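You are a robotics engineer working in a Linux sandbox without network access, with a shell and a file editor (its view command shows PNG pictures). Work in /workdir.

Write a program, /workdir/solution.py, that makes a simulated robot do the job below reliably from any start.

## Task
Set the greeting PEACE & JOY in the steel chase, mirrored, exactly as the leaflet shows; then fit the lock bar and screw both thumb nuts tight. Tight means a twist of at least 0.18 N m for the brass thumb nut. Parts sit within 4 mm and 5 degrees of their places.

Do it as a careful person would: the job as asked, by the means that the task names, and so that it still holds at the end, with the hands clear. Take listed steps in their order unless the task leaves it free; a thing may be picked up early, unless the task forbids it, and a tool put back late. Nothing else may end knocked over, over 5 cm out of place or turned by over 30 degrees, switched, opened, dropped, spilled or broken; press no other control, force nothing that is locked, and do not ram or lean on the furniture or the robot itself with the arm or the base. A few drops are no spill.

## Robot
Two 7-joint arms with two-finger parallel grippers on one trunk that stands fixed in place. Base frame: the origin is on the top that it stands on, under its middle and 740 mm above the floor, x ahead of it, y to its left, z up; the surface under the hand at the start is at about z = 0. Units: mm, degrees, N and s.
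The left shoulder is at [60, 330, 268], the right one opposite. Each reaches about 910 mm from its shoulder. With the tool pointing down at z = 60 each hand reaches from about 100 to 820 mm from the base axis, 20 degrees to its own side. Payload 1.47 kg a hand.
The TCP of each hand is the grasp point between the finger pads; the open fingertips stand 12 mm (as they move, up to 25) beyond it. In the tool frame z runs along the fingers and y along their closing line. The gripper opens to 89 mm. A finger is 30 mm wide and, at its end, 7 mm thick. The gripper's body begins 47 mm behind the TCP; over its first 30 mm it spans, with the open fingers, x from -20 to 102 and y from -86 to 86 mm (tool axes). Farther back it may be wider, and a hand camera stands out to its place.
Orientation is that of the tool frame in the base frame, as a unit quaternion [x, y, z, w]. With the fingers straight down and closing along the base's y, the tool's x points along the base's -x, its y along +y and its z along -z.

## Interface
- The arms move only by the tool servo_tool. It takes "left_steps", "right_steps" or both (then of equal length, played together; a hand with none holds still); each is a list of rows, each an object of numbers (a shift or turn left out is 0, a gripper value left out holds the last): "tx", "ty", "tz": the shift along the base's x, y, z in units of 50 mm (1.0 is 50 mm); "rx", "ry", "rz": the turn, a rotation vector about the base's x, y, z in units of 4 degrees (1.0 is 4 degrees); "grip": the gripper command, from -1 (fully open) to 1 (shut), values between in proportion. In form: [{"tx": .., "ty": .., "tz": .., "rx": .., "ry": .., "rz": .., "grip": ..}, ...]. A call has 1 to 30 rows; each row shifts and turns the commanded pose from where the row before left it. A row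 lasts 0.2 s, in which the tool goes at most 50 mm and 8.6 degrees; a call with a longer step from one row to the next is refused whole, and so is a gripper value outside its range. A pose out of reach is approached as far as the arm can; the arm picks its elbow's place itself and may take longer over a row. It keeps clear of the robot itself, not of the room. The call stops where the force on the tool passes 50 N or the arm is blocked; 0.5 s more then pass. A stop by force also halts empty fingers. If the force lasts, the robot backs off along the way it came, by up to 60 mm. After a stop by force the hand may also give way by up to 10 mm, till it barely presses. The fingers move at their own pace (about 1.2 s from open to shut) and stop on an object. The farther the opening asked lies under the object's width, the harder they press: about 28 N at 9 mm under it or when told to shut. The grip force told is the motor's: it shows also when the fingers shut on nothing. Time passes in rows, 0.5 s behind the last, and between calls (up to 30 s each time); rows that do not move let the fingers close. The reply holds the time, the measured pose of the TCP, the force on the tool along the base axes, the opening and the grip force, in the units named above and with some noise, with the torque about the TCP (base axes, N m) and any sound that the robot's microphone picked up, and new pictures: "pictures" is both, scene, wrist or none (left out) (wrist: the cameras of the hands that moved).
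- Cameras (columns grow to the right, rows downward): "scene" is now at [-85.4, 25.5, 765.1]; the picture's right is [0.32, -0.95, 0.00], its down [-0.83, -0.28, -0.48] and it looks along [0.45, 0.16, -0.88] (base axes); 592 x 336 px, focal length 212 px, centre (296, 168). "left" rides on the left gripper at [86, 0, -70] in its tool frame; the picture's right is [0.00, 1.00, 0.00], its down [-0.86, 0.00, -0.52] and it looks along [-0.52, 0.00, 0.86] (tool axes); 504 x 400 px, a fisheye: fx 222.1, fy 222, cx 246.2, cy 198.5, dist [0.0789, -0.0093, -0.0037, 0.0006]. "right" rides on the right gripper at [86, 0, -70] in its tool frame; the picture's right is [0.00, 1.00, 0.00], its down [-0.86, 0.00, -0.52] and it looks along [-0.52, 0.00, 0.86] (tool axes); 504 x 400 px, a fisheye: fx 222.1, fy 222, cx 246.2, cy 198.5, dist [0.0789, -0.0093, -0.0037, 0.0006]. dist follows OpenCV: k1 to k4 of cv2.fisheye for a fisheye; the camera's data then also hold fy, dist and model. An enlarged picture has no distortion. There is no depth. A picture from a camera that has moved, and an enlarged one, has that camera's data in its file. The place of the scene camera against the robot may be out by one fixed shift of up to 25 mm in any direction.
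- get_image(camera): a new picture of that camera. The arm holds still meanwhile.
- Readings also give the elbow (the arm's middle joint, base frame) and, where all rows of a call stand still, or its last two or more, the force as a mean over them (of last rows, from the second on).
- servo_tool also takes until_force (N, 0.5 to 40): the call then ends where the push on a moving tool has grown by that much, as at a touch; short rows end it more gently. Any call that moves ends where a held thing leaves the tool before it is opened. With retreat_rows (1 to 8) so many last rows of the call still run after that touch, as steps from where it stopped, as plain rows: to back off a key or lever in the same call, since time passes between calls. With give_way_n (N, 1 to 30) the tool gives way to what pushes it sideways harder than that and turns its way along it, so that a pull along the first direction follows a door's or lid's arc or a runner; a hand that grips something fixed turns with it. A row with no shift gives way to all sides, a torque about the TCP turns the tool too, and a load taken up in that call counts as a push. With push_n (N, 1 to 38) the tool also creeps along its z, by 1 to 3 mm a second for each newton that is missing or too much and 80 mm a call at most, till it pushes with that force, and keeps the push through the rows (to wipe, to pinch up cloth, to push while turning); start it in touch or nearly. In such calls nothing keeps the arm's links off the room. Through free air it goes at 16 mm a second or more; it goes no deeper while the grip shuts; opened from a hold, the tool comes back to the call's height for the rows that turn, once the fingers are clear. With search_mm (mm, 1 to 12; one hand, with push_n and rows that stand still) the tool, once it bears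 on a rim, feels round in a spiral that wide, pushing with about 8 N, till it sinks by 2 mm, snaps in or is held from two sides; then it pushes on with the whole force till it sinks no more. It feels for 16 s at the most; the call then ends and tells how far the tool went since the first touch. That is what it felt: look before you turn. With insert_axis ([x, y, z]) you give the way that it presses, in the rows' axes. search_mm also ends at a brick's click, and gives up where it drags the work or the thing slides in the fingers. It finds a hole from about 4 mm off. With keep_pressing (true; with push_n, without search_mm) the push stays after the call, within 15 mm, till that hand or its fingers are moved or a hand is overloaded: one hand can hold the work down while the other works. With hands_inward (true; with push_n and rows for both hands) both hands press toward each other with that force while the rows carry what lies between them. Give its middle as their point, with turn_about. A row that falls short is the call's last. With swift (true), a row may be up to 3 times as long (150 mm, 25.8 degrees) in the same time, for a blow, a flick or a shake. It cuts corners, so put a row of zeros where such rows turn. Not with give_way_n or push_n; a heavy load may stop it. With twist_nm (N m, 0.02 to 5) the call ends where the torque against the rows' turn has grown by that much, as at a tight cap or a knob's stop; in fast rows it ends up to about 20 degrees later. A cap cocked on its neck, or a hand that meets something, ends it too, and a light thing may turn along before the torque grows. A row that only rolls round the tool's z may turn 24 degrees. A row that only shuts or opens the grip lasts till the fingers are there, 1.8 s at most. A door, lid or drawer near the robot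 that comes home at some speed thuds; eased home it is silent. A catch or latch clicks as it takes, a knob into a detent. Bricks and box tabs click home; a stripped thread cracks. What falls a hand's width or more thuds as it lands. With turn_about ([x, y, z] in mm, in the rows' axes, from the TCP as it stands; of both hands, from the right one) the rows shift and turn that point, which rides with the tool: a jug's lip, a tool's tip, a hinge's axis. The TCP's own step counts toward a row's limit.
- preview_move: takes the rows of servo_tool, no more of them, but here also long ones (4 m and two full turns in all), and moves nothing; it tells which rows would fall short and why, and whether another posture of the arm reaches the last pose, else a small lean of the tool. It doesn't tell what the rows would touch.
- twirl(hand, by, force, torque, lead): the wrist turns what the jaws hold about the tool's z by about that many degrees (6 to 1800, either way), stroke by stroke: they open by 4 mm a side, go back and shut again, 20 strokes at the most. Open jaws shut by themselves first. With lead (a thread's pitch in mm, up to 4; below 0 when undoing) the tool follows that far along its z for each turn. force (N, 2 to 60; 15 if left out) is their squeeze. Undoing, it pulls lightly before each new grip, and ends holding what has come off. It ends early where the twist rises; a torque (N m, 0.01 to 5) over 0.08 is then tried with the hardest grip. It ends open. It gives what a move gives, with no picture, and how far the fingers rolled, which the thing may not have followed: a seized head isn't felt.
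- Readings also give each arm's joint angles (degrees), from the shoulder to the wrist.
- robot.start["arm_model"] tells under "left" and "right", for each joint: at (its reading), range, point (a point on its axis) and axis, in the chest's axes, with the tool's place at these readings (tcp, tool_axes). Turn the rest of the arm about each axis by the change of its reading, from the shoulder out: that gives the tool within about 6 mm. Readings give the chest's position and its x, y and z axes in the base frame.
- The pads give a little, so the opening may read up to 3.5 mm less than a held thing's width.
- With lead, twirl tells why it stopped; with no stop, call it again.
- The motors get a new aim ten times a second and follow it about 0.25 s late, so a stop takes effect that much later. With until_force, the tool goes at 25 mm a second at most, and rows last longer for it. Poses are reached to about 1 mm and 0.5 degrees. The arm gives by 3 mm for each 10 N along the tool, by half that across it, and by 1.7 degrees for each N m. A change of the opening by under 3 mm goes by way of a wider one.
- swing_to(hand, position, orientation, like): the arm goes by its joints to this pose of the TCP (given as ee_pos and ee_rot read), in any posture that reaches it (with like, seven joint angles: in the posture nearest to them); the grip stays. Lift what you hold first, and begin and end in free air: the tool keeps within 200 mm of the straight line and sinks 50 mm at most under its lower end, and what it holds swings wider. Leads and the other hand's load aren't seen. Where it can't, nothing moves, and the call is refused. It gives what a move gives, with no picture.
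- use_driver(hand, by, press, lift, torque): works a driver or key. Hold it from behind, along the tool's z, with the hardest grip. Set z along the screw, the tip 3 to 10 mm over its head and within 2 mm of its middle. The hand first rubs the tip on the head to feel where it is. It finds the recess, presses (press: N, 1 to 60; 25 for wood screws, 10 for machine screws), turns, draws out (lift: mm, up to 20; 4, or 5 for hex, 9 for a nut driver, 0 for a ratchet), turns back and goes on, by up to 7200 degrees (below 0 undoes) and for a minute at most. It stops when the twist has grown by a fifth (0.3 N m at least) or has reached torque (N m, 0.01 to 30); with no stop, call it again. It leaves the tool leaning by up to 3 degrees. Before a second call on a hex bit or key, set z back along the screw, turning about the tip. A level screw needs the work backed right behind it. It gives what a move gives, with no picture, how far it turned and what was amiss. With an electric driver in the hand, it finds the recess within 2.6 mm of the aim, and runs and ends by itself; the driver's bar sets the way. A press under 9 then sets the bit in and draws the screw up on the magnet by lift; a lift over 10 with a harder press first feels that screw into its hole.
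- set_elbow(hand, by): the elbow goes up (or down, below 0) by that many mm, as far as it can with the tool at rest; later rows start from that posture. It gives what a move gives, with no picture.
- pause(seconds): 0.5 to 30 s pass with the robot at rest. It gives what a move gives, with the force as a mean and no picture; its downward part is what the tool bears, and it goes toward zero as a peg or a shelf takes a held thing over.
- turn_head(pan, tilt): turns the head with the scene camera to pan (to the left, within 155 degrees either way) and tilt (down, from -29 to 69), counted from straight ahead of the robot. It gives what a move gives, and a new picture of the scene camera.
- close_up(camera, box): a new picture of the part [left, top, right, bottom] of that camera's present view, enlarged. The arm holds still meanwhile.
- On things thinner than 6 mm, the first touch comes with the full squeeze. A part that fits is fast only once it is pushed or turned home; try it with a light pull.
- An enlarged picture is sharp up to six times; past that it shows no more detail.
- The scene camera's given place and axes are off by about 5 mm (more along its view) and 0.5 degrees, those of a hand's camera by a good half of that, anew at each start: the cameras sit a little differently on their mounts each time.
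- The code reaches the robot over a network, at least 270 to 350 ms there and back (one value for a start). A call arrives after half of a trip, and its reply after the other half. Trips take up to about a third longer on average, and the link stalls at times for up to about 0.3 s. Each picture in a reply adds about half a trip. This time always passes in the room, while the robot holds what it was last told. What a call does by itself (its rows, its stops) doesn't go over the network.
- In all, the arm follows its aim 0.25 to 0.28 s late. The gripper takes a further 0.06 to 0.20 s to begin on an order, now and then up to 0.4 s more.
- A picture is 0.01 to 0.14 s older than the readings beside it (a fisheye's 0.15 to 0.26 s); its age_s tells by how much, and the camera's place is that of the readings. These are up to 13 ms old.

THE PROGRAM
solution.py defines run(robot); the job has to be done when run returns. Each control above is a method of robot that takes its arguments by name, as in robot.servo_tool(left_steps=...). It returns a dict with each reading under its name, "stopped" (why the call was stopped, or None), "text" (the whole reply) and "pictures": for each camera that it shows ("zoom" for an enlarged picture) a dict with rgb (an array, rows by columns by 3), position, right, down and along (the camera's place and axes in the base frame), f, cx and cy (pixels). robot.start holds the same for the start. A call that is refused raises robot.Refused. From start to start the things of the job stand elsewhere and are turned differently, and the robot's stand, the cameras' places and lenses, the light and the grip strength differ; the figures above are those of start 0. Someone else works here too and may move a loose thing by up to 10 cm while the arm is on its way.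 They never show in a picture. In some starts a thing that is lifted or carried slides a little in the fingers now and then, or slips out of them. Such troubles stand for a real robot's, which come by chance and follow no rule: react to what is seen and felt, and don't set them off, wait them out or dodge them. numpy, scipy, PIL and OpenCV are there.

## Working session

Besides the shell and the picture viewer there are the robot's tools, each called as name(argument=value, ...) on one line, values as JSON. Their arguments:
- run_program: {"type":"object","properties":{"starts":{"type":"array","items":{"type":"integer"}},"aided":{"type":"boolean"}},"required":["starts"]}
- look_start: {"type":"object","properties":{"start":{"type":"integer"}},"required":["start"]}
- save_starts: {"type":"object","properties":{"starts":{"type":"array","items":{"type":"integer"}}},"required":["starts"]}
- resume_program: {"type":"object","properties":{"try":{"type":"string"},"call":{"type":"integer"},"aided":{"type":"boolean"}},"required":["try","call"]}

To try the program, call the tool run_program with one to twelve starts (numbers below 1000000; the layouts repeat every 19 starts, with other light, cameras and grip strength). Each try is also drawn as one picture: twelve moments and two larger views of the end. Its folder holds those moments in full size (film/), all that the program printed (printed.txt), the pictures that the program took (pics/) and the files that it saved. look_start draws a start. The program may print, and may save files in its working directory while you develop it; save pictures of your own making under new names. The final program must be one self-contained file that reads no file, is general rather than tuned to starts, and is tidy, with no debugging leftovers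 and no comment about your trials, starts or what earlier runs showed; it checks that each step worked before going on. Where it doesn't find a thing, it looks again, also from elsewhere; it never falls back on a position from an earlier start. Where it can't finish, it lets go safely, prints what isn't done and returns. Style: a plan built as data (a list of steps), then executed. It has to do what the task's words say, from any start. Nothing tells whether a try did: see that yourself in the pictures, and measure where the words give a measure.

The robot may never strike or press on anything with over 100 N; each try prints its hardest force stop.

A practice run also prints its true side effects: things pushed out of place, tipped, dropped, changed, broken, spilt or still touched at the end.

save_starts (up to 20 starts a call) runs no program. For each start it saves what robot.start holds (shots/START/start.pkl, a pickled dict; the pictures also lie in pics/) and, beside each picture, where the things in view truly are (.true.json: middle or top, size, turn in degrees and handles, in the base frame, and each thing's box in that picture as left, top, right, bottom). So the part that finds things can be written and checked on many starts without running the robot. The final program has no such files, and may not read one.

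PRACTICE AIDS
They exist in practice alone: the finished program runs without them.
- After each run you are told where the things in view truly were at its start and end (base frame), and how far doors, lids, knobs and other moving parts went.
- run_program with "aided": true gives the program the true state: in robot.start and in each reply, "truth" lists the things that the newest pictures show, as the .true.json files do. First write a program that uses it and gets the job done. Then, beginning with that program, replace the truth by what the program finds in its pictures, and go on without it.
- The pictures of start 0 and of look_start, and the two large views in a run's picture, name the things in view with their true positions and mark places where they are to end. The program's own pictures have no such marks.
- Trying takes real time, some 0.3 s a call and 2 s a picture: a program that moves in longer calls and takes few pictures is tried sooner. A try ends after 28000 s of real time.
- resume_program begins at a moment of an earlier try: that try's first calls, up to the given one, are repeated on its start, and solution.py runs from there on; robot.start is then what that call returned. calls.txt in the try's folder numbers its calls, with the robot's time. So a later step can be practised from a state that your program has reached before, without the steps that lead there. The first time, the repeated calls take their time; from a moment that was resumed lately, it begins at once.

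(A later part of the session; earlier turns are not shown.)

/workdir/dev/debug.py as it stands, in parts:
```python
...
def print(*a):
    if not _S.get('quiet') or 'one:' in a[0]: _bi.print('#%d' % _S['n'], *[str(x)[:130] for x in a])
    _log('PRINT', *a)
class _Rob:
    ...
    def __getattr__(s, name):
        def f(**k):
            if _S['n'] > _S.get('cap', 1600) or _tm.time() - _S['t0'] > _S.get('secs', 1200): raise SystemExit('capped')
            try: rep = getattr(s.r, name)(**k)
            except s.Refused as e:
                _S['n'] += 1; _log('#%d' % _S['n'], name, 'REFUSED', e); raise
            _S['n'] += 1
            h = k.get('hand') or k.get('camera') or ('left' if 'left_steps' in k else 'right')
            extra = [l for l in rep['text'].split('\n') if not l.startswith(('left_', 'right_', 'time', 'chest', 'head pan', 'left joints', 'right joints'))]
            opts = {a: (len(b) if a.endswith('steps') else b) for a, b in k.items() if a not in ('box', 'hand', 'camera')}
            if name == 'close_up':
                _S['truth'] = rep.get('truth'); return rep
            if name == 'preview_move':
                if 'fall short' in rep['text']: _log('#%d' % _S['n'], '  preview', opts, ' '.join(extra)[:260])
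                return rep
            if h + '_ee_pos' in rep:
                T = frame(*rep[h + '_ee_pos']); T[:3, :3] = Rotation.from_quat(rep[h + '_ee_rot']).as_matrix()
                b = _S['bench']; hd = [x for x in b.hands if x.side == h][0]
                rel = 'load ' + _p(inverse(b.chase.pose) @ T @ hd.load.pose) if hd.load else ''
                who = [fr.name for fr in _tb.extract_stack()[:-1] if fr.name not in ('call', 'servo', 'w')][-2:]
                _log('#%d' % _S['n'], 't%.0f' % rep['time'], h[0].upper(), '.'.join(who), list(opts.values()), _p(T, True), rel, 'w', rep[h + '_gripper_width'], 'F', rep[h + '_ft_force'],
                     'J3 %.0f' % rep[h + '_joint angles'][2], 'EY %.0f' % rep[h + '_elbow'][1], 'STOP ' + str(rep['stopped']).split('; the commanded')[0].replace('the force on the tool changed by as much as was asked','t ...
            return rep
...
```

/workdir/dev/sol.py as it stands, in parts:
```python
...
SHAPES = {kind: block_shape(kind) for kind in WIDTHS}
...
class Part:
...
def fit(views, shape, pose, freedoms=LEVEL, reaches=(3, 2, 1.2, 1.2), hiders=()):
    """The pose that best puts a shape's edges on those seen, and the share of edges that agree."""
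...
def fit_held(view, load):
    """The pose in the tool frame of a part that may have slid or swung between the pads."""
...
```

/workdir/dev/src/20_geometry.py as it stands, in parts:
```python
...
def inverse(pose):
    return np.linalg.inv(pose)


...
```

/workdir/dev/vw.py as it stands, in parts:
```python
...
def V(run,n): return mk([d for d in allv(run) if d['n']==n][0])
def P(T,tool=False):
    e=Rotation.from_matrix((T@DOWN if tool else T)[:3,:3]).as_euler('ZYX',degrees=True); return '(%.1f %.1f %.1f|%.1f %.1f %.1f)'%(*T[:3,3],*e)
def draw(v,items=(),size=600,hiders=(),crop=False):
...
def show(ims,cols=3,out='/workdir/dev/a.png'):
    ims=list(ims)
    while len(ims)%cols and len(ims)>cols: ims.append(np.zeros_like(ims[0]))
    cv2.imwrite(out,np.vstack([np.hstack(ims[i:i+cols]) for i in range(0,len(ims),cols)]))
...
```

```bash
cd /workdir/runs; for s in 9 13; do grep -B4 "slid too far" 013_start$s/out.txt | cut -c1-240; done; grep -h "^==" 013_start14/out.txt | cut -c1-80 | tail -12; grep -n "stops so far\|50 N" 013_start13/out.txt | cut -c1-330
```

```text
#236 t372 L go.move [8] (270.9 250.7 75.9|-66.7 0.3 0.1) load (35.5 28.2 41.5|0.1 0.6 -0.0) w 35.8 F [0.2, 0.7, -0.4] J3 42 EY 268  
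#237 t373 L go.raise_elbow [200] (270.8 251.0 76.1|-66.7 0.3 0.1) load (35.2 28.2 41.7|0.1 0.6 -0.0) w 35.8 F [0.3, 0.7, -0.1] J3 12 EY 347  left hand out of reach, approached as far as the arm can: row 1
   v238 fit_held A d (-0.9 -0.1 1.2|0.3 -0.3 0.3) a 0.84
   v238 track_chase ['chase'] (230.8 273.6 0.0|-67.2 0.0 0.0) d (0.8 0.1 0.0|-0.4 0.0 0.0) a 0.47 
PRINT set A as block 4 of line 1: the A has slid too far in the fingers
--
#376 t553 L go.move [16] (277.5 235.7 79.3|-67.6 0.2 -0.1) load (47.2 28.4 43.9|-0.3 0.3 -0.6) w 35.9 F [0.7, 0.3, 0.3] J3 43 EY 266  
#377 t555 L go.raise_elbow [200] (277.5 236.1 79.1|-67.6 0.2 -0.3) load (46.8 28.5 43.7|-0.3 0.4 -0.8) w 35.9 F [-0.6, 0.4, 0.4] J3 10 EY 354  left hand out of reach, approached as far as the arm can: row 1
   v378 fit_held P d (-0.9 -0.3 1.5|0.2 -1.3 -0.0) a 0.72
   v378 track_chase ['chase'] (231.2 273.5 0.0|-67.5 0.0 0.0) d (0.1 0.2 0.0|-0.1 0.0 0.0) a 0.63 
PRINT set P as block 6 of line 1: the P has slid too far in the fingers
#633 t905 L go.move [6] (248.9 155.4 70.6|6.8 0.2 -0.3) load (100.8 0.7 45.3|-0.4 -0.3 -0.2) w 28.0 F [-0.9, 0.1, -1.8] J3 -35 EY 440  stops so far: 1, the hardest at 50 N
#634 t906 L go.raise_elbow [200] (249.3 155.6 70.4|6.8 0.2 -0.3) load (100.6 1.1 45.1|-0.4 -0.3 -0.2) w 28.0 F [0.3, -0.9, -0.8] J3 -27 EY 423  left hand out of reach, approached as far as the arm can: row 1 | stops so far: 1, the hardest a
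   v635 fit_held bar d (0.2 0.4 -0.1|0.2 0.0 -0.5) a 0.77
   v635 track_chase [] (236.5 255.0 0.0|-83.1 0.0 0.0) d (0.4 0.6 0.0|-0.1 0.0 0.0) a 0.80 
PRINT fit the lock bar: the bar has slid too far in the fingers
== set star as block 7 of line 1 cpu 77
== set spacer as block 1 of line 2 cpu 78
== set tree as block 2 of line 2 cpu 78
== set Y as block 3 of line 2 cpu 78
== set O as block 4 of line 2 cpu 81
== set J as block 5 of line 2 cpu 81
== set & as block 6 of line 2 cpu 81
== set spacer as block 7 of line 2 cpu 81
== check both lines cpu 82
== fit the lock bar cpu 82
== put the upper thumb nut on its stud cpu 83
== screw the upper thumb nut tight cpu 83
362:#405 t598 L put_down.feel [8, 3.0] (155.7 110.4 45.9|-143.3 -42.8 -0.1) load (142.1 -111.4 10.4|30.0 0.0 4.4) w 28.9 F [0.2, 0.2, -1.0] J3 10 EY 317 STOP stopped in row 8 (left hand): the force on the tool passed its limit at 50 N (the readings are from after the stop) stops so far: 1, the hardest at 50 N
363:#406 t600 L release.grip [1] (155.5 110.3 45.9|-143.2 -43.3 -0.0)  w 37.7 F [0.3, 0.3, 0.4] J3 10 EY 313  stops so far: 1, the hardest at 50 N
364:#407 t601 L draw_back.move [3] (177.8 126.1 99.4|-143.1 -43.3 -0.1)  w 37.7 F [-1.1, 0.1, -0.5] J3 6 EY 340  stops so far: 1, the hardest at 50 N
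366:#410 t604 L go.move [6] (317.4 274.3 164.6|-144.1 -22.0 -0.1)  w 37.7 F [-0.8, 0.4, 0.2] J3 -3 EY 336  stops so far: 1, the hardest at 50 N
367:#411 t606 L go.move [6] (298.5 494.0 230.2|-144.8 0.3 0.1)  w 37.7 F [-0.1, -0.4, -0.2] J3 -18 EY 313  stops so far: 1, the hardest at 50 N
368:#415 t610 R go.move [8] (289.0 -66.0 193.9|-105.5 -0.2 0.0)  w 45.2 F [-0.3, 0.2, -0.4] J3 4 EY -366  stops so far: 1, the hardest at 50 N
369:#416 t613 R go.move [7] (143.1 95.7 123.7|-53.4 0.3 -0.0)  w 45.2 F [0.1, 0.5, -0.9] J3 18 EY -269  stops so far: 1, the hardest at 50 N
370:#417 t615 R reach_for.grip [1] (143.1 95.7 123.7|-53.4 0.3 -0.0)  w 45.2 F [-0.1, -0.4, -0.6] J3 18 EY -269  stops so far: 1, the hardest at 50 N
372:#419 t617 R reach_for.move [3] (145.7 98.6 61.8|-53.4 0.1 -0.1)  w 45.2 F [0.1, -0.1, 0.8] J3 18 EY -230  stops so far: 1, the hardest at 50 N
373:#420 t618 R settle.move [1] (146.4 98.7 60.0|-52.9 -0.3 -0.1)  w 45.2 F [-0.4, -0.3, -0.5] J3 18 EY -228  stops so far: 1, the hardest at 50 N
374:#421 t620 R reach_for.feel [7, 3.0] (147.0 101.4 35.2|-53.2 -0.2 0.2)  w 45.2 F [0.4, -0.6, -0.5] J3 16 EY -212  stops so far: 1, the hardest at 50 N
376:#423 t622 R pick.grip [1] (146.9 101.2 35.2|-53.2 -0.2 0.2)  w 36.0 F [-0.9, -1.0, -0.4] J3 16 EY -212  stops so far: 1, the hardest at 50 N
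377:#424 t623 R pick.move [3] (147.0 99.8 76.5|-53.3 -0.2 0.2) load (142.7 -110.4 41.3|29.6 0.0 0.0) w 36.0 F [0.2, 0.1, 0.3] J3 18 EY -239  stops so far: 1, the hardest at 50 N
378:#426 t626 R go.move [8] (210.1 227.3 78.3|-83.0 0.1 -0.1) load (22.3 -31.4 43.1|-0.1 0.2 -0.3) w 36.0 F [-0.2, -0.2, 0.6] J3 9 EY -149  stops so far: 1, the hardest at 50 N
381:#428 t628 R insert.move [3] (212.2 225.6 56.4|-82.9 0.6 0.2) load (22.7 -27.2 22.2|-0.1 0.2 -0.0) w 36.0 F [0.7, 0.5, -0.5] J3 9 EY -144  stops so far: 1, the hardest at 50 N
382:#429 t629 R settle.move [1] (211.4 227.1 56.0|-82.5 0.1 0.2) load (21.5 -27.8 21.8|0.4 -0.3 0.0) w 36.0 F [0.1, 0.4, 0.2] J3 9 EY -142  stops so far: 1, the hardest at 50 N
383:#430 t630 R settle.move [1] (210.3 226.6 54.9|-83.1 0.3 0.3) load (21.7 -28.9 20.7|-0.2 -0.1 0.1) w 36.0 F [0.5, 0.9, -0.2] J3 9 EY -138  stops so far: 1, the hardest at 50 N
384:#431 t631 R settle.move [1] (209.9 227.3 54.7|-83.1 0.8 0.0) load (20.6 -29.3 20.5|-0.2 0.4 -0.2) w 36.0 F [-0.7, -0.3, 0.2] J3 9 EY -138  stops so far: 1, the hardest at 50 N
385:#432 t634 R insert.feel [11, 3.0] (211.2 226.5 43.1|-82.6 0.2 0.1) load (21.9 -28.2 8.9|0.3 -0.2 -0.1) w 36.0 F [-2.1, -0.7, 0.9] J3 9 EY -136  stops so far: 1, the hardest at 50 N
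386:#433 t639 R set_block.feel [18, 5] (206.8 260.3 43.2|-82.5 0.2 0.0) load (-12.1 -28.3 9.0|0.4 -0.2 -0.2) w 36.0 F [-2.8, -1.9, 1.4] J3 9 EY -118  stops so far: 1, the hardest at 50 N
387:#434 t640 R release.grip [1] (208.8 261.3 43.3|-82.5 0.3 0.5)  w 44.7 F [-0.3, -0.4, 0.4] J3 9 EY -115  stops so far: 1, the hardest at 50 N
388:#435 t642 R draw_back.move [3] (206.5 261.6 105.4|-82.5 0.3 0.5)  w 44.7 F [0.3, 0.4, 0.1] J3 10 EY -137  stops so far: 1, the hardest at 50 N
395:#442 t647 R go.move [6] (340.5 71.2 161.1|-110.4 0.3 0.1)  w 44.7 F [-0.4, 1.2, -0.1] J3 3 EY -256  stops so far: 1, the hardest at 50 N
396:#443 t650 R go.move [6] (361.4 -118.7 217.7|-137.3 0.1 0.4)  w 44.7 F [0.5, -0.2, -0.4] J3 -8 EY -369  stops so far: 1, the hardest at 50 N
397:#444 t652 R go.move [6] (300.3 -272.9 269.3|-165.2 -0.3 -0.5)  w 44.7 F [-0.3, -0.4, 0.3] J3 -12 EY -432  stops so far: 1, the hardest at 50 N
398:#448 t655 L go.move [6] (319.3 304.2 191.7|168.6 -5.1 -0.2)  w 37.7 F [-0.1, -0.1, 1.0] J3 -6 EY 364  stops so far: 1, the hardest at 50 N
399:#449 t657 L go.move [6] (225.5 168.8 155.5|123.0 -10.0 -0.1)  w 37.7 F [-0.1, -1.0, 0.0] J3 9 EY 401  stops so far: 1, the hardest at 50 N
400:#450 t659 L go.move [6] (82.9 130.6 120.9|76.0 -15.0 0.2)  w 37.7 F [-0.3, 0.5, 0.5] J3 25 EY 448  stops so far: 1, the hardest at 50 N
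401:#451 t660 L go.raise_elbow [200] (83.2 130.6 121.0|76.2 -14.9 0.4)  w 37.7 F [-0.1, -0.4, 0.0] J3 16 EY 452  left hand out of reach, approached as far as the arm can: row 1 | stops so far: 1, the hardest at 50 N
402:#452 t661 L reach_for.grip [1] (83.2 130.5 121.0|76.2 -14.9 0.4)  w 44.9 F [0.2, 0.1, 0.4] J3 16 EY 452  stops so far: 1, the hardest at 50 N
404:#454 t663 L reach_for.move [3] (86.0 143.6 56.0|76.4 -15.2 -0.2)  w 44.9 F [-0.3, 0.3, 1.2] J3 18 EY 407  stops so far: 1, the hardest at 50 N
405:#455 t664 L settle.move [1] (85.8 144.1 53.1|76.8 -14.8 0.2)  w 44.9 F [-0.2, 0.3, -0.5] J3 18 EY 406  stops so far: 1, the hardest at 50 N
406:#456 t666 L reach_for.feel [6, 3.0] (87.3 149.7 28.9|76.9 -15.2 -0.2)  w 44.9 F [0.1, -0.3, 0.2] J3 20 EY 377  stops so far: 1, the hardest at 50 N
408:#458 t669 L pick.grip [1] (87.9 149.6 29.7|76.8 -15.1 -0.2)  w 35.9 F [0.0, -0.2, -0.3] J3 20 EY 379  stops so far: 1, the hardest at 50 N
409:#459 t670 L pick.move [3] (88.0 148.9 71.9|76.8 -15.1 -0.2) load (79.6 -158.3 42.2|-20.6 0.0 0.0) w 35.9 F [-0.3, 0.4, -0.4] J3 16 EY 434  stops so far: 1, the hardest at 50 N
410:#461 t672 L go.move [4] (139.2 109.3 73.4|76.5 -14.8 -0.2) load (125.5 -112.5 43.7|-20.9 -0.3 -0.0) w 35.9 F [0.1, 0.5, 0.0] J3 13 EY 373  stops so far: 1, the hardest at 50 N
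412:#463 t676 L put_down.feel [8, 3.0] (138.0 108.1 32.7|76.6 -14.4 -0.5) load (128.0 -113.4 3.7|-20.7 -0.0 0.2) w 35.9 F [0.1, 0.4, 0.1] J3 14 EY 330  stops so far: 1, the hardest at 50 N
413:#464 t678 L put_down.feel [5, 3.0] (138.6 108.6 29.9|76.5 -14.5 0.3) load (127.4 -113.1 1.0|-20.6 0.2 -0.5) w 35.9 F [-0.1, -0.3, -0.5] J3 14 EY 326  stops so far: 1, the hardest at 50 N
414:#465 t679 L release.grip [1] (138.5 108.7 29.9|76.5 -14.5 0.3)  w 44.6 F [0.8, 0.3, 0.1] J3 14 EY 326  stops so far: 1, the hardest at 50 N
415:#466 t680 L draw_back.move [3] (135.0 97.7 93.5|76.4 -14.4 0.2)  w 44.6 F [0.4, 0.1, 0.1] J3 13 EY 379  stops so far: 1, the hardest at 50 N
417:#469 t683 L go.move [6] (269.4 175.7 140.4|122.6 -9.7 0.2)  w 44.6 F [0.0, -0.2, 0.4] J3 -2 EY 392  stops so far: 1, the hardest at 50 N
418:#470 t685 L go.move [6] (336.5 326.3 183.2|168.7 -4.5 0.1)  w 44.6 F [-0.2, -0.3, -0.2] J3 -16 EY 381  stops so far: 1, the hardest at 50 N
419:#471 t687 L go.move [6] (301.3 496.1 230.5|-144.8 -0.3 0.0)  w 44.6 F [0.4, -0.1, -0.6] J3 -25 EY 342  stops so far: 1, the hardest at 50 N
420:#472 t688 L go.raise_elbow [200] (301.7 495.7 230.2|-145.0 -0.3 -0.2)  w 44.6 F [-0.2, 0.4, 0.2] J3 -21 EY 324  left hand out of reach, approached as far as the arm can: row 1 | stops so far: 1, the hardest at 50 N
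421:#476 t692 R go.move [7] (299.1 -79.7 196.1|-134.5 -0.1 -0.0)  w 44.7 F [-0.5, 0.2, -0.1] J3 -0 EY -377  stops so far: 1, the hardest at 50 N
422:#477 t695 R go.move [7] (140.3 114.6 123.9|-103.4 -0.0 -0.2)  w 44.7 F [-0.2, -0.3, 0.3] J3 18 EY -255  stops so far: 1, the hardest at 50 N
423:#478 t696 R reach_for.grip [1] (140.8 115.4 123.9|-103.4 -0.0 -0.2)  w 44.7 F [-0.4, 0.5, -0.9] J3 18 EY -257  stops so far: 1, the hardest at 50 N
425:#480 t698 R reach_for.move [3] (138.7 111.9 63.5|-104.0 0.0 0.3)  w 44.7 F [0.2, 0.5, 0.3] J3 14 EY -223  stops so far: 1, the hardest at 50 N
426:#481 t700 R settle.move [1] (138.6 111.1 59.0|-103.4 -0.3 -0.1)  w 44.7 F [0.4, 0.5, 1.0] J3 14 EY -221  stops so far: 1, the hardest at 50 N
427:#482 t700 R settle.move [1] (139.7 111.6 59.2|-103.9 0.3 -0.4)  w 44.7 F [0.5, 0.3, -0.4] J3 14 EY -221  stops so far: 1, the hardest at 50 N
428:#483 t702 R reach_for.feel [6, 3.0] (139.4 111.2 36.6|-103.6 0.0 0.2)  w 44.7 F [0.5, -0.3, 0.5] J3 13 EY -206  stops so far: 1, the hardest at 50 N
430:#485 t704 R pick.grip [1] (138.8 111.1 36.6|-103.6 0.1 0.2)  w 36.0 F [-0.4, -0.3, 0.6] J3 13 EY -206  stops so far: 1, the hardest at 50 N
431:#486 t706 R pick.move [3] (136.4 112.0 79.4|-103.6 0.0 0.2) load (126.5 -115.6 42.8|-20.8 -0.1 -0.1) w 36.0 F [0.2, 0.7, -0.7] J3 15 EY -234  stops so far: 1, the hardest at 50 N
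432:#488 t709 R go.move [8] (211.1 227.3 79.1|-82.8 0.2 0.1) load (21.2 -28.1 42.5|0.1 0.1 -0.1) w 36.0 F [0.5, 0.2, 0.8] J3 15 EY -151  stops so far: 1, the hardest at 50 N
435:#490 t711 R insert.move [3] (210.8 225.9 57.3|-82.9 0.2 0.1) load (21.7 -28.7 21.6|-0.4 -0.1 -0.1) w 36.0 F [-0.1, -0.4, 0.0] J3 15 EY -147  stops so far: 1, the hardest at 50 N
436:#491 t714 R insert.feel [11, 3.0] (210.8 226.0 45.5|-82.5 0.2 0.1) load (21.6 -28.7 9.8|0.1 -0.1 -0.1) w 36.0 F [-1.5, 1.2, -0.4] J3 15 EY -140 STOP stopped in row 11 (right hand): touch stops so far: 1, the hardest at 50 N
437:#492 t715 R lower.feel [2, 8] (210.9 225.8 45.6|-82.3 0.3 0.0) load (21.8 -28.7 9.9|0.3 0.0 -0.2) w 36.0 F [-2.6, 0.7, -0.2] J3 15 EY -142  stops so far: 1, the hardest at 50 N
438:#493 t717 R set_block.feel [17, 5] (209.5 238.4 44.8|-82.4 0.2 0.0) load (9.2 -28.5 9.1|0.2 -0.2 -0.2) w 36.0 F [-3.2, 0.1, -0.4] J3 15 EY -132 STOP stopped in row 9 (right hand): touch stops so far: 1, the hardest at 50 N
439:#494 t720 R set_block.feel [10, 6] (207.3 257.1 44.6|-82.5 -0.1 -0.1) load (-9.5 -28.4 8.9|0.1 -0.4 -0.3) w 36.0 F [-4.1, -3.3, 2.5] J3 15 EY -122  stops so far: 1, the hardest at 50 N
440:#495 t722 R release.grip [1] (207.3 257.2 44.6|-82.5 -0.1 -0.1)  w 45.2 F [-0.7, -0.2, -0.1] J3 15 EY -122  stops so far: 1, the hardest at 50 N
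441:#496 t724 R draw_back.move [3] (210.2 256.1 109.6|-82.0 0.3 0.3)  w 44.8 F [0.1, -0.3, -0.7] J3 16 EY -142  stops so far: 1, the hardest at 50 N
444:#499 t728 R go.move [6] (335.3 69.6 164.7|-110.0 0.2 0.1)  w 44.8 F [0.3, -0.1, -0.2] J3 10 EY -260  stops so far: 1, the hardest at 50 N
445:#500 t730 R go.move [6] (365.6 -122.3 213.5|-136.9 0.1 0.0)  w 44.8 F [-0.2, -0.4, 0.5] J3 0 EY -356  stops so far: 1, the hardest at 50 N
446:#501 t732 R go.move [6] (298.3 -269.3 270.2|-165.1 0.2 -0.1)  w 44.8 F [0.1, -0.9, 0.1] J3 -6 EY -406  stops so far: 1, the hardest at 50 N
447:#505 t735 L go.move [5] (278.6 496.5 167.6|179.4 -0.1 -0.1)  w 44.6 F [0.6, 1.0, 0.6] J3 -31 EY 341  stops so far: 1, the hardest at 50 N
448:#506 t736 L go.raise_elbow [200] (278.6 496.4 168.3|179.3 -0.1 -0.1)  w 44.6 F [-0.8, -0.4, 0.4] J3 -14 EY 287  left hand out of reach, approached as far as the arm can: row 1 | stops so far: 1, the hardest at 50 N
449:#507 t738 L go.move [4] (259.2 499.8 119.9|151.0 -0.0 0.0)  w 44.6 F [0.1, 0.3, 0.2] J3 -23 EY 306  stops so far: 1, the hardest at 50 N
450:#508 t739 L reach_for.grip [1] (259.2 499.8 119.9|151.0 0.1 -0.1)  w 28.0 F [0.6, 0.1, -0.2] J3 -23 EY 305  stops so far: 1, the hardest at 50 N
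452:#510 t741 L reach_for.move [3] (259.8 497.3 55.9|151.0 -0.0 0.4)  w 28.0 F [-0.1, 0.2, -0.5] J3 -27 EY 332  stops so far: 1, the hardest at 50 N
453:#511 t742 L settle.move [1] (259.7 497.4 52.8|151.0 0.1 0.2)  w 28.0 F [-0.5, 0.2, 0.5] J3 -27 EY 335  stops so far: 1, the hardest at 50 N
454:#512 t743 L settle.move [1] (259.0 498.3 52.6|151.0 -0.1 -0.4)  w 28.0 F [0.2, 0.6, -0.3] J3 -27 EY 332  stops so far: 1, the hardest at 50 N
455:#513 t745 L reach_for.feel [6, 3.0] (257.4 498.1 29.3|151.0 0.2 -0.1)  w 28.0 F [-0.7, 0.5, 0.5] J3 -29 EY 348  stops so far: 1, the hardest at 50 N
457:#515 t747 L pick.grip [1] (257.7 498.1 29.8|151.0 -0.0 0.4)  w 18.9 F [-0.1, -0.1, -0.3] J3 -29 EY 346  stops so far: 1, the hardest at 50 N
458:#516 t749 L pick.move [3] (258.5 497.5 71.4|151.0 0.1 -0.1) load (-237.6 53.9 41.6|-36.2 0.5 0.1) w 18.9 F [-0.6, 0.4, -0.1] J3 -26 EY 323  stops so far: 1, the hardest at 50 N
459:#518 t752 L go.move [10] (359.1 365.8 73.5|151.0 0.0 0.6) load (-94.1 137.1 43.7|-36.2 -0.2 0.1) w 18.9 F [-0.1, 1.0, -0.8] J3 -10 EY 338  stops so far: 1, the hardest at 50 N
460:#519 t755 L go.move [10] (363.3 174.3 72.2|151.0 0.1 -0.1) load (96.1 117.7 42.4|-36.2 0.5 0.1) w 18.9 F [0.9, -0.3, -0.1] J3 11 EY 321  stops so far: 1, the hardest at 50 N
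462:#521 t758 L put_down.feel [8, 3.0] (362.3 177.0 34.8|150.9 0.0 0.6) load (94.2 116.9 5.8|-36.2 -0.2 -0.0) w 18.9 F [0.1, -0.1, 0.0] J3 10 EY 307  stops so far: 1, the hardest at 50 N
463:#522 t760 L put_down.feel [7, 3.0] (364.5 175.2 29.8|151.0 0.1 0.6) load (96.3 118.9 0.8|-36.1 -0.2 0.1) w 18.9 F [-0.6, -0.6, 0.2] J3 10 EY 306 STOP stopped in row 7 (left hand): touch stops so far: 1, the hardest at 50 N
464:#523 t762 L release.grip [1] (364.0 175.4 29.5|151.1 -0.1 0.4)  w 28.1 F [0.4, 0.0, 1.3] J3 10 EY 306  stops so far: 1, the hardest at 50 N
< truncated lines 108-153 >
...851 L pick.grip [1] (418.2 433.9 34.5|-78.9 -0.0 0.3)  w 35.8 F [0.1, 0.3, -0.1] J3 7 EY 354  stops so far: 1, the hardest at 50 N
526:#594 t852 L pick.move [3] (418.2 434.0 77.9|-78.9 -0.0 0.3) load (-159.5 202.5 43.4|4.7 0.0 0.0) w 35.8 F [-0.2, 0.3, 0.8] J3 7 EY 342  stops so far: 1, the hardest at 50 N
527:#596 t856 L go.move [10] (347.0 252.8 76.0|-80.7 0.3 -0.3) load (11.3 109.3 41.5|2.9 0.4 -0.6) w 35.8 F [0.1, 0.5, -0.4] J3 23 EY 306  stops so far: 1, the hardest at 50 N
528:#597 t858 L go.move [10] (218.3 173.0 79.4|-82.8 -0.1 0.1) load (74.9 -27.9 44.9|0.8 -0.1 -0.2) w 35.8 F [-0.2, 0.4, 0.1] J3 33 EY 359  stops so far: 1, the hardest at 50 N
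529:#598 t860 L go.raise_elbow [200] (218.6 173.2 79.2|-82.8 -0.1 0.1) load (74.7 -27.6 44.7|0.8 -0.1 -0.2) w 35.8 F [0.3, 0.0, 0.1] J3 10 EY 407  left hand out of reach, approached as far as the arm can: row 1 | stops so far: 1, the hardest at 50 N
532:#600 t862 L insert.move [3] (217.9 171.2 56.6|-83.2 0.1 0.5) load (77.2 -27.8 21.5|0.1 -0.3 0.2) w 35.8 F [0.4, -0.2, -0.8] J3 11 EY 389  stops so far: 1, the hardest at 50 N
533:#601 t863 L settle.move [1] (217.6 172.2 56.6|-83.2 0.6 0.4) load (75.9 -28.0 21.6|0.1 0.2 0.0) w 35.8 F [-1.2, -0.5, -0.7] J3 12 EY 389  stops so far: 1, the hardest at 50 N
534:#602 t864 L settle.move [1] (217.4 172.1 55.2|-83.2 0.6 0.4) load (76.0 -28.2 20.2|0.1 0.2 0.0) w 35.8 F [0.7, 0.6, 0.0] J3 12 EY 388  stops so far: 1, the hardest at 50 N
535:#603 t867 L insert.feel [10, 3.0] (217.1 171.2 42.9|-83.7 0.1 0.5) load (77.1 -28.5 7.8|-0.4 -0.2 0.2) w 35.8 F [0.9, -0.1, -0.6] J3 12 EY 375  stops so far: 1, the hardest at 50 N
536:#604 t868 L set_block.feel [3, 5] (216.5 174.8 43.5|-83.7 -0.0 0.6) load (73.6 -28.6 8.4|-0.4 -0.4 0.3) w 35.8 F [1.8, 0.9, 0.3] J3 11 EY 380  stops so far: 1, the hardest at 50 N
537:#605 t869 L set_block.feel [1, 6] (216.3 175.5 44.1|-83.5 -0.1 0.7) load (72.9 -28.7 9.0|-0.3 -0.5 0.4) w 35.8 F [5.2, -1.1, -0.7] J3 11 EY 378  stops so far: 1, the hardest at 50 N
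538:#606 t871 L release.grip [1] (216.4 175.6 44.0|-83.5 -0.1 0.7)  w 44.7 F [-0.7, -0.6, 0.2] J3 11 EY 378  stops so far: 1, the hardest at 50 N
539:#607 t873 L draw_back.move [3] (216.1 177.3 107.8|-83.5 0.2 0.3)  w 44.7 F [-0.1, 0.1, -1.1] J3 10 EY 426  stops so far: 1, the hardest at 50 N
542:#609 t875 L viewpoints.grip [1] (216.4 177.1 107.8|-83.5 0.3 0.2)  w 48.8 F [-0.3, 1.0, 0.0] J3 10 EY 428  stops so far: 1, the hardest at 50 N
543:#611 t877 L go.move [5] (254.3 222.5 185.6|-121.8 0.0 0.4)  w 48.8 F [0.7, -1.0, -0.2] J3 -7 EY 459  stops so far: 1, the hardest at 50 N
544:#612 t879 L go.move [5] (283.5 272.4 260.6|-160.1 0.0 -0.1)  w 48.8 F [0.0, -0.2, -0.7] J3 -20 EY 490  stops so far: 1, the hardest at 50 N
545:#613 t880 L go.raise_elbow [200] (283.4 271.9 260.2|-160.0 0.0 -0.2)  w 48.8 F [-0.1, 0.8, 0.3] J3 -6 EY 416  left hand out of reach, approached as far as the arm can: row 1 | stops so far: 1, the hardest at 50 N
562:#618 t884 L go.move [7] (347.9 297.5 181.2|146.8 -0.4 -0.0)  w 48.8 F [0.1, 0.7, 0.1] J3 -27 EY 431  stops so far: 1, the hardest at 50 N
563:#619 t886 L go.raise_elbow [200] (347.8 297.6 181.6|147.0 -0.3 -0.2)  w 48.8 F [-0.2, 0.4, 0.2] J3 -22 EY 414  left hand out of reach, approached as far as the arm can: row 1 | stops so far: 1, the hardest at 50 N
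564:#620 t888 L go.move [6] (397.1 336.2 117.5|101.3 0.2 0.1)  w 48.8 F [0.0, 0.0, 0.2] J3 -42 EY 397  stops so far: 1, the hardest at 50 N
565:#621 t889 L reach_for.grip [1] (397.2 336.3 117.4|101.3 0.2 0.1)  w 36.7 F [-0.3, 0.3, -0.2] J3 -42 EY 397  stops so far: 1, the hardest at 50 N
567:#623 t891 L reach_for.move [3] (396.8 335.6 52.7|101.8 -0.1 -0.1)  w 36.7 F [0.3, -0.4, -0.2] J3 -47 EY 357  stops so far: 1, the hardest at 50 N
568:#624 t892 L settle.move [1] (397.3 337.9 50.4|101.4 -0.1 -0.1)  w 36.7 F [-0.8, -0.2, 0.0] J3 -47 EY 354  stops so far: 1, the hardest at 50 N
569:#625 t893 L settle.move [1] (398.8 337.1 50.7|101.3 0.0 -0.2)  w 36.7 F [-0.9, -0.6, 0.1] J3 -47 EY 352  stops so far: 1, the hardest at 50 N
570:#626 t894 L settle.move [1] (398.2 335.8 52.7|101.8 0.0 0.4)  w 36.7 F [-0.3, 0.3, -0.8] J3 -47 EY 354  stops so far: 1, the hardest at 50 N
571:#627 t896 L reach_for.feel [7, 3.0] (397.9 336.5 25.1|101.9 -0.2 -0.0)  w 36.7 F [-0.7, -0.1, -0.2] J3 -47 EY 321  stops so far: 1, the hardest at 50 N
573:#629 t899 L pick.grip [1] (398.1 336.5 25.3|101.8 0.0 0.0)  w 28.0 F [0.6, -0.8, 0.4] J3 -47 EY 321  stops so far: 1, the hardest at 50 N
574:#630 t900 L pick.move [3] (399.0 338.7 69.1|101.9 0.0 0.0) load (-62.8 172.0 43.8|94.7 0.0 0.0) w 28.0 F [0.0, 0.5, -0.8] J3 -46 EY 368  stops so far: 1, the hardest at 50 N
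575:#632 t903 L go.move [7] (331.2 214.8 69.1|50.9 0.1 0.0) load (51.8 89.6 43.8|43.7 0.0 -0.1) w 28.0 F [0.8, 0.0, -1.7] J3 -39 EY 396  stops so far: 1, the hardest at 50 N
576:#633 t905 L go.move [6] (248.9 155.4 70.6|6.8 0.2 -0.3) load (100.8 0.7 45.3|-0.4 -0.3 -0.2) w 28.0 F [-0.9, 0.1, -1.8] J3 -35 EY 440  stops so far: 1, the hardest at 50 N
577:#634 t906 L go.raise_elbow [200] (249.3 155.6 70.4|6.8 0.2 -0.3) load (100.6 1.1 45.1|-0.4 -0.3 -0.2) w 28.0 F [0.3, -0.9, -0.8] J3 -27 EY 423  left hand out of reach, approached as far as the arm can: row 1 | stops so far: 1, the hardest at 50 N
582:#636 t908 L empty_hand.move [1] (249.3 155.5 70.5|6.8 0.2 -0.3) load (100.6 1.1 45.1|-0.1 -0.3 -0.7) w 28.0 F [-0.2, 0.6, -0.1] J3 -27 EY 427  stops so far: 1, the hardest at 50 N
583:#638 t910 L go.move [6] (245.0 39.0 66.2|6.9 -0.7 0.2) load (215.5 -16.8 40.9|-0.0 0.2 0.2) w 28.0 F [0.8, 0.7, -0.9] J3 -21 EY 317  stops so far: 1, the hardest at 50 N
585:#640 t914 L put_down.feel [8, 3.0] (242.6 39.3 32.6|6.9 -0.2 0.1) load (214.8 -19.1 6.9|-0.0 0.1 0.2) w 28.0 F [0.3, 0.5, -1.8] J3 -21 EY 279  stops so far: 1, the hardest at 50 N
586:#641 t917 L put_down.feel [9, 3.0] (244.6 40.2 25.2|6.8 -0.1 -0.0) load (214.2 -17.0 -0.5|-0.1 -0.0 0.0) w 28.0 F [-0.3, -0.5, -0.5] J3 -20 EY 272 STOP stopped in row 9 (left hand): touch stops so far: 1, the hardest at 50 N
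587:#642 t918 L release.grip [1] (244.4 41.3 25.2|6.9 -0.1 -0.0)  w 37.1 F [0.0, 0.2, -0.3] J3 -20 EY 273  stops so far: 1, the hardest at 50 N
588:#643 t920 L draw_back.move [3] (243.5 41.4 91.5|6.9 -0.2 -0.1)  w 37.1 F [0.0, -0.9, 0.2] J3 -20 EY 342  stops so far: 1, the hardest at 50 N
591:#648 t924 L go.move [8] (246.1 41.4 99.2|69.2 -0.2 0.0)  w 37.1 F [-0.6, 0.3, -0.4] J3 -11 EY 340  stops so far: 1, the hardest at 50 N
592:#649 t926 L go.move [8] (244.1 40.3 110.3|132.2 0.2 -0.2)  w 37.1 F [0.4, -0.6, -0.4] J3 -4 EY 346  stops so far: 1, the hardest at 50 N
593:#650 t928 L go.move [7] (245.0 39.9 116.7|-173.3 -0.0 0.2)  w 37.1 F [0.1, -0.9, -0.6] J3 4 EY 344  stops so far: 1, the hardest at 50 N
594:#651 t929 L reach_for.grip [1] (244.8 40.2 116.6|-173.5 -0.0 0.2)  w 37.1 F [-0.3, 0.3, 0.3] J3 4 EY 344  stops so far: 1, the hardest at 50 N
596:#653 t931 L reach_for.move [3] (245.0 41.1 54.0|-173.5 -0.2 -0.1)  w 37.1 F [-0.2, 0.0, -0.9] J3 4 EY 300  stops so far: 1, the hardest at 50 N
597:#654 t932 L settle.move [1] (244.5 40.0 51.0|-173.0 0.4 -0.2)  w 37.1 F [0.2, -0.3, 0.3] J3 5 EY 296  stops so far: 1, the hardest at 50 N
598:#655 t934 L reach_for.feel [6, 3.0] (245.1 42.1 24.7|-173.1 0.1 0.0)  w 37.1 F [-0.3, 0.2, -0.1] J3 5 EY 278  stops so far: 1, the hardest at 50 N
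600:#657 t936 L pick.grip [1] (245.2 42.0 25.2|-173.1 0.1 0.1)  w 27.8 F [-0.7, 0.4, 0.6] J3 5 EY 278  stops so far: 1, the hardest at 50 N
601:#658 t938 L pick.move [3] (245.9 42.2 69.0|-173.1 0.1 0.1) load (213.4 -17.4 43.8|-0.3 0.0 0.0) w 27.8 F [-0.2, 0.7, -0.7] J3 5 EY 309  stops so far: 1, the hardest at 50 N
602:#660 t940 L go.move [6] (247.2 151.6 71.9|-173.1 0.1 0.1) load (105.0 -2.9 46.7|-0.3 0.0 0.0) w 27.8 F [0.1, -0.2, -0.9] J3 -5 EY 389  stops so far: 1, the hardest at 50 N
605:#662 t942 L insert.move [2] (250.5 155.1 59.8|-173.1 0.1 0.1) load (101.0 0.7 34.0|-0.3 -0.0 -0.0) w 27.8 F [-1.2, -0.4, -2.7] J3 -6 EY 377  stops so far: 1, the hardest at 50 N
606:#663 t943 L settle.move [1] (249.4 154.8 60.5|-172.7 0.1 0.1) load (101.2 -0.5 34.7|0.2 -0.0 -0.0) w 27.8 F [-0.4, -0.4, -1.4] J3 -5 EY 381  stops so far: 1, the hardest at 50 N
607:#664 t944 L settle.move [1] (249.4 154.8 60.4|-172.7 0.1 0.1) load (101.2 -0.5 34.6|0.2 -0.0 -0.0) w 27.8 F [0.2, -0.3, -2.5] J3 -5 EY 381  stops so far: 1, the hardest at 50 N
608:#665 t945 L settle.move [1] (251.3 154.6 60.8|-173.2 0.1 0.0) load (101.6 1.4 35.0|-0.4 0.1 -0.0) w 27.8 F [-0.2, 0.2, -0.9] J3 -6 EY 378  stops so far: 1, the hardest at 50 N
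609:#666 t947 L insert.feel [7, 3.0] (249.1 154.2 56.6|-172.7 0.1 0.0) load (101.7 -0.8 30.8|0.2 0.1 -0.0) w 27.8 F [-0.4, 0.3, -1.1] J3 -5 EY 374 STOP stopped in row 7 (left hand): touch stops so far: 1, the hardest at 50 N
610:#667 t948 L lower.feel [4, 8] (249.2 153.7 55.7|-172.9 -0.3 -0.3) load (102.1 -1.0 30.0|-0.1 0.4 -0.5) w 27.8 F [-0.4, 2.4, -1.5] J3 -5 EY 373 STOP stopped in row 3 (left hand): touch stops so far: 1, the hardest at 50 N
611:#668 t955 L fit_bar.insert [3, 6, 3] (249.7 155.7 53.6|-172.8 0.4 0.8) load (100.7 0.1 27.8|0.1 -0.7 0.3) w 27.8 F [-0.4, 0.0, 0.3] J3 -5 EY 374 STOP stopped in row 3 (left hand): it sank and bears again, or is held from two sides the left tool went since the first touch: [0.5, 2.3, 0.3] | stops so far: 1, the hardest at 50 
612:#669 t956 L insert.move [2] (249.9 155.8 54.9|-172.8 0.3 0.9) load (100.6 0.2 29.1|0.1 -0.8 0.2) w 27.8 F [-1.6, -2.7, -1.8] J3 -5 EY 376  stops so far: 1, the hardest at 50 N
613:#670 t957 L lower.feel [2, 3] (249.8 155.4 54.1|-172.8 0.4 0.9) load (101.0 0.2 28.3|0.1 -0.8 0.3) w 27.8 F [-0.1, -0.4, -0.4] J3 -5 EY 376 STOP stopped in row 2 (left hand): touch stops so far: 1, the hardest at 50 N
614:#671 t958 L release.grip [1] (250.9 155.0 54.2|-172.8 0.4 0.9)  w 36.6 F [0.3, 0.4, 0.1] J3 -5 EY 374  stops so far: 1, the hardest at 50 N
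615:#672 t960 L draw_back.move [3] (249.8 155.3 120.0|-172.8 0.4 0.9)  w 36.6 F [-0.7, 0.0, 0.5] J3 -4 EY 428  stops so far: 1, the hardest at 50 N
618:#677 t964 L go.move [6] (349.6 186.7 124.7|143.6 0.5 1.4)  w 36.6 F [0.5, 0.5, -0.1] J3 -24 EY 390  stops so far: 1, the hardest at 50 N
619:#678 t966 L go.move [5] (431.6 242.4 129.1|107.0 0.9 2.2)  w 36.6 F [-0.5, 0.0, 0.3] J3 -39 EY 357  stops so far: 1, the hardest at 50 N
620:#679 t967 L reach_for.grip [1] (431.2 242.4 128.8|107.0 0.9 2.2)  w 34.4 F [-0.4, -0.7, -0.3] J3 -39 EY 357  stops so far: 1, the hardest at 50 N
622:#681 t969 L reach_for.move [3] (428.5 241.9 67.2|118.8 0.9 2.1)  w 34.4 F [-0.7, -0.4, 0.4] J3 -39 EY 315  stops so far: 1, the hardest at 50 N
623:#682 t970 L settle.move [1] (428.9 241.4 62.9|118.3 0.4 2.2)  w 34.4 F [0.1, 0.4, -0.9] J3 -38 EY 310  stops so far: 1, the hardest at 50 N
624:#683 t972 L reach_for.feel [6, 3.0] (428.0 243.9 39.4|118.3 0.8 2.3)  w 34.4 F [-0.4, -0.2, 0.6] J3 -42 EY 287  stops so far: 1, the hardest at 50 N
626:#685 t974 L pick.grip [1] (428.2 243.2 39.9|118.2 0.9 2.2)  w 24.1 F [-0.5, -0.8, 0.1] J3 -42 EY 287  stops so far: 1, the hardest at 50 N
627:#686 t976 L pick.move [3] (428.4 242.4 81.9|118.3 0.8 2.3) load (38.7 187.6 42.2|55.7 0.6 -2.3) w 24.1 F [-1.0, -0.4, 0.5] J3 -44 EY 331  stops so far: 1, the hardest at 50 N
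628:#688 t979 L go.move [11] (287.3 158.6 85.5|67.2 0.1 0.2) load (102.7 37.3 45.7|4.7 -0.0 -0.2) w 24.1 F [0.1, -0.6, -0.3] J3 -29 EY 408  stops so far: 1, the hardest at 50 N
631:#690 t981 L insert.move [2] (289.1 160.0 74.5|63.8 1.1 -0.1) load (101.7 40.3 34.0|0.0 -0.1 0.2) w 24.1 F [-0.1, 0.1, -1.2] J3 -31 EY 403  stops so far: 1, the hardest at 50 N
632:#691 t982 L settle.move [1] (289.4 159.8 74.9|63.8 1.1 -0.1) load (101.9 40.5 34.4|0.0 -0.1 0.2) w 24.1 F [-0.1, 0.3, 0.0] J3 -31 EY 403  stops so far: 1, the hardest at 50 N
633:#692 t983 L settle.move [1] (288.5 159.5 74.5|63.3 0.7 0.3) load (101.7 39.5 34.0|-0.4 0.4 0.0) w 24.1 F [0.1, -0.1, -0.6] J3 -31 EY 401  stops so far: 1, the hardest at 50 N
634:#693 t984 L settle.move [1] (288.9 161.1 75.4|63.9 1.6 0.2) load (100.7 39.8 34.9|0.2 -0.4 -0.3) w 24.1 F [-1.7, 0.9, -0.2] J3 -32 EY 404  stops so far: 1, the hardest at 50 N
635:#694 t986 L insert.feel [8, 3.0] (289.0 159.6 71.6|63.8 1.1 -0.1) load (102.1 40.1 31.1|0.0 -0.1 0.2) w 24.1 F [0.2, -0.1, 0.5] J3 -31 EY 401 STOP stopped in row 6 (left hand): touch stops so far: 1, the hardest at 50 N
636:#695 t988 L lower.feel [5, 8] (288.6 160.8 67.4|63.9 1.1 0.2) load (100.7 39.7 26.9|0.2 0.0 -0.0) w 24.1 F [0.5, -0.3, -1.2] J3 -32 EY 391  stops so far: 1, the hardest at 50 N
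637:#696 t989 L <lambda>.start_nut [3, 5] (288.8 161.1 65.8|63.9 1.1 0.3) load (100.4 39.9 25.3|0.2 0.1 -0.1) w 24.1 F [-2.4, 5.2, 3.4] J3 -32 EY 392  stops so far: 1, the hardest at 50 N
638:#697 t991 L release.grip [1] (288.8 161.2 65.7|63.9 1.1 0.3)  w 33.5 F [-0.2, 0.2, -0.9] J3 -32 EY 392  stops so far: 1, the hardest at 50 N
639:#698 t992 L draw_back.move [3] (290.5 161.5 129.8|63.9 1.1 0.2)  w 33.5 F [0.1, 0.9, -0.6] J3 -27 EY 444  stops so far: 1, the hardest at 50 N
642:#703 t996 L go.move [4] (287.7 159.7 152.9|36.7 -0.2 -0.2)  w 33.5 F [0.0, 0.3, 0.0] J3 -29 EY 465  stops so far: 1, the hardest at 50 N
643:#704 t997 L go.raise_elbow [200] (288.0 159.7 152.9|36.8 -0.3 0.0)  w 33.5 F [-0.7, -0.9, -0.6] J3 -25 EY 452  left hand out of reach, approached as far as the arm can: row 1 | stops so far: 1, the hardest at 50 N
644:#705 t998 L reach_for.grip [1] (287.9 159.7 152.8|36.8 -0.2 -0.1)  w 34.3 F [-0.3, 0.5, 0.8] J3 -25 EY 452  stops so far: 1, the hardest at 50 N
646:#707 t1000 L reach_for.move [3] (288.8 160.8 93.6|33.5 0.3 0.1)  w 34.3 F [1.5, -0.3, 0.8] J3 -30 EY 418  stops so far: 1, the hardest at 50 N
647:#708 t1001 L settle.move [1] (287.1 158.2 88.4|32.9 -0.3 0.0)  w 34.3 F [-0.3, 0.7, -0.6] J3 -29 EY 414  stops so far: 1, the hardest at 50 N
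648:#709 t1002 L settle.move [1] (288.2 159.3 87.9|33.5 0.2 0.2)  w 34.3 F [0.2, 0.5, -0.8] J3 -30 EY 413  stops so far: 1, the hardest at 50 N
649:#710 t1003 L settle.move [1] (288.9 159.0 89.3|33.5 0.1 -0.2)  w 34.3 F [0.0, 0.1, 0.0] J3 -29 EY 416  stops so far: 1, the hardest at 50 N
650:#711 t1006 L reach_for.feel [7, 3.0] (288.1 159.3 65.4|33.5 0.0 -0.1)  w 34.3 F [0.7, 0.1, 0.6] J3 -31 EY 390  stops so far: 1, the hardest at 50 N
652:#713 t1007 L settle.move [1] (287.8 159.1 64.3|33.5 0.1 -0.2)  w 34.3 F [-0.4, -1.1, 0.3] J3 -31 EY 392  stops so far: 1, the hardest at 50 N
653:#714 t1008 L settle.move [1] (288.7 160.5 64.1|33.5 -0.1 0.3)  w 34.3 F [1.0, -1.4, 0.6] J3 -31 EY 390  stops so far: 1, the hardest at 50 N
654:#715 t1009 L settle.move [1] (289.4 159.6 65.1|33.5 0.1 -0.2)  w 34.3 F [0.4, -1.1, 0.6] J3 -31 EY 392  stops so far: 1, the hardest at 50 N
655:#716 t1072 L <lambda>.tighten_nut [1800, 0.3, 1.0] (288.4 159.6 61.9|-57.4 0.0 -0.0)  w 39.9 F [0.2, -1.1, 0.0] J3 -55 EY 430  stops so far: 1, the hardest at 50 N | fingers rolled: 990.0 | strokes: 7
```

```bash
cd /workdir/runs
sed -i "s/'head pan', /'head pan', 'stops so far', /; s/_S.get('secs', 1200)/_S.get('secs', 2700)/" ../dev/debug.py
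sed -n 348,361p 013_start13/out.txt | cut -c1-170; for s in 13 16 9 14; do echo $s; grep -n "FALLEN\|^== find\|block 1 of line 1" 013_start$s/out.txt | head -8 | cut -c1-170; done
```

```text
#387 t573 R go.move [6] (300.8 -269.5 269.0|-165.1 -0.2 -0.0)  w 45.2 F [-0.5, -0.5, 0.2] J3 -5 EY -397  
#391 t576 L go.move [5] (149.5 457.1 109.7|-143.4 -29.7 0.2)  w 44.7 F [0.8, -1.3, -0.9] J3 -32 EY 325  
#392 t577 L go.raise_elbow [200] (150.5 456.7 109.1|-143.5 -30.0 0.1)  w 44.7 F [0.2, -0.3, 0.2] J3 -23 EY 310  left hand out of reach, approached as far as the arm can: 
#393 t579 L reach_for.grip [1] (149.6 457.7 109.4|-143.5 -30.0 0.1)  w 38.0 F [0.6, 1.0, 1.0] J3 -24 EY 310  
   v394 sees ['Y'] (107.0 425.1 0.0|-53.3 0.0 0.0) d (-0.1 -0.8 0.0|-0.0 0.0 0.0) a 0.87 
#395 t581 L reach_for.move [3] (123.6 439.3 54.8|-143.4 -30.1 0.2)  w 38.0 F [0.4, -0.2, -0.3] J3 -26 EY 313  
#396 t582 L settle.move [1] (123.4 436.7 53.1|-143.3 -29.9 0.1)  w 38.0 F [0.1, -0.8, -0.7] J3 -26 EY 311  
#397 t584 L reach_for.feel [6, 3.0] (114.4 430.1 33.4|-143.1 -30.0 -0.5)  w 38.0 F [-0.4, 0.2, 0.3] J3 -27 EY 320  
   v398 sees ['Y'] (106.8 424.8 0.0|-53.2 0.0 0.0) d (0.2 -0.3 0.0|0.1 0.0 0.0) a 0.81 
#399 t586 L pick.grip [1] (114.7 430.3 33.6|-143.1 -29.9 -0.5)  w 28.9 F [0.4, 0.3, -0.1] J3 -27 EY 320  
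#400 t587 L pick.move [3] (115.0 428.2 77.0|-143.2 -30.0 -0.5) load (-181.9 -107.0 43.4|29.6 0.0 -0.1) w 28.9 F [0.7, -0.3, -0.1] J3 -24 EY 289  
#402 t591 L go.move [13] (239.2 303.5 77.3|-143.1 -29.9 -0.5) load (-42.8 0.9 43.7|29.7 0.0 0.0) w 28.9 F [0.9, 0.3, 0.1] J3 -7 EY 335  
#403 t594 L go.move [12] (146.0 105.1 75.8|-143.1 -29.9 -0.5) load (142.6 -116.0 42.2|29.7 0.0 0.0) w 28.9 F [-0.2, 0.0, 0.5] J3 19 EY 362  
   v404 fit_held Y d (0.1 1.6 -4.6|0.3 0.2 17.3) a 0.79
13
1:== find the chase and all parts cpu 0
98:   FALLEN [105, 110, 115] nut [377. 238.  12.] ('(377.7 236.9 0.1|-167.7 0.1 0.3)', 'lean 0', 'in chase', '(35.8 138.3 0.1|-84.8 0.1 0.3)')
111:   FALLEN [119, 124, 129] nut [428. 241.  12.] ('(426.9 240.2 0.2|-42.7 0.5 -2.3)', 'lean 2', 'in chase', '(38.7 187.5 0.2|40.2 0.5 -2.3)')
112:== set star as block 1 of line 1 cpu 66
16
1:== find the chase and all parts cpu 0
102:   FALLEN [107, 113, 119] nut [365. 151.  12.] ('(363.0 151.5 -0.1|-55.5 5.0 0.4)', 'lean 5', 'in chase', '(154.2 105.6 -0.1|22.9 5.0 0.4)')
115:   FALLEN [123, 128, 133] nut [392. 202.  12.] ('(391.3 202.8 0.0|-22.6 1.0 1.7)', 'lean 2', 'in chase', '(109.7 143.7 0.0|55.7 1.0 1.7)')
116:== set star as block 1 of line 1 cpu 68
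127:PRINT set star as block 1 of line 1: the star is not where it should be
130:== find the chase and all parts cpu 68
145:== set star as block 1 of line 1 cpu 71
9
1:== find the chase and all parts cpu 0
102:   FALLEN [106, 111, 117] nut [413. 136.  12.] ('(412.5 134.1 0.3|-179.3 0.8 0.5)', 'lean 1', 'in chase', '(199.5 112.6 0.3|-112.4 0.8 0.5)')
113:   FALLEN [121, 126, 131] nut [434. 235.  12.] ('(431.5 234.2 0.1|-168.9 0.4 -0.5)', 'lean 1', 'in chase', '(114.9 169.4 0.1|-102.0 0.4 -0.5)')
114:== set star as block 1 of line 1 cpu 66
305:== find the chase and all parts cpu 73
14
1:== find the chase and all parts cpu 0
100:   FALLEN [106, 111, 116] nut [392. 106.  12.] ('(390.1 108.5 0.1|35.6 0.2 6.7)', 'lean 7', 'in chase', '(130.4 142.7 0.1|122.7 0.2 6.7)')
116:   FALLEN [120, 126, 133] nut [344. 166.  12.] ('(346.0 167.4 0.1|-104.1 0.9 0.0)', 'lean 1', 'in chase', '(69.3 101.7 0.1|-17.0 0.9 0.0)')
135:== find the chase and all parts cpu 69
152:== set star as block 1 of line 1 cpu 72
```

```bash
cd /workdir/dev; cat > q2.py <<'E'
from vw import *
v=V('013_start13',404); k,l=v.d['load']
p,a=fit_held(v,Part(k,l))
fr=np.kron(np.eye(2), v.tool[:3, :3].T)[[0, 1, 2, 4, 5]]
p0,a0=fit([v],SHAPES[k],v.tool@l,fr); print(a,a0,P(inverse(v.tool@l)@p0))
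w=V('013_start9',238)
show([draw(v,[(k,p0)],500,crop=True),draw(v,[(k,v.tool@p)],500,crop=True),draw(w,[('chase',w.d['chase'])],500)])
E
python3 q2.py
```

```text
0.75 0.7142857142857143 (-0.0 0.0 0.3|-0.1 -0.1 -0.3)
```

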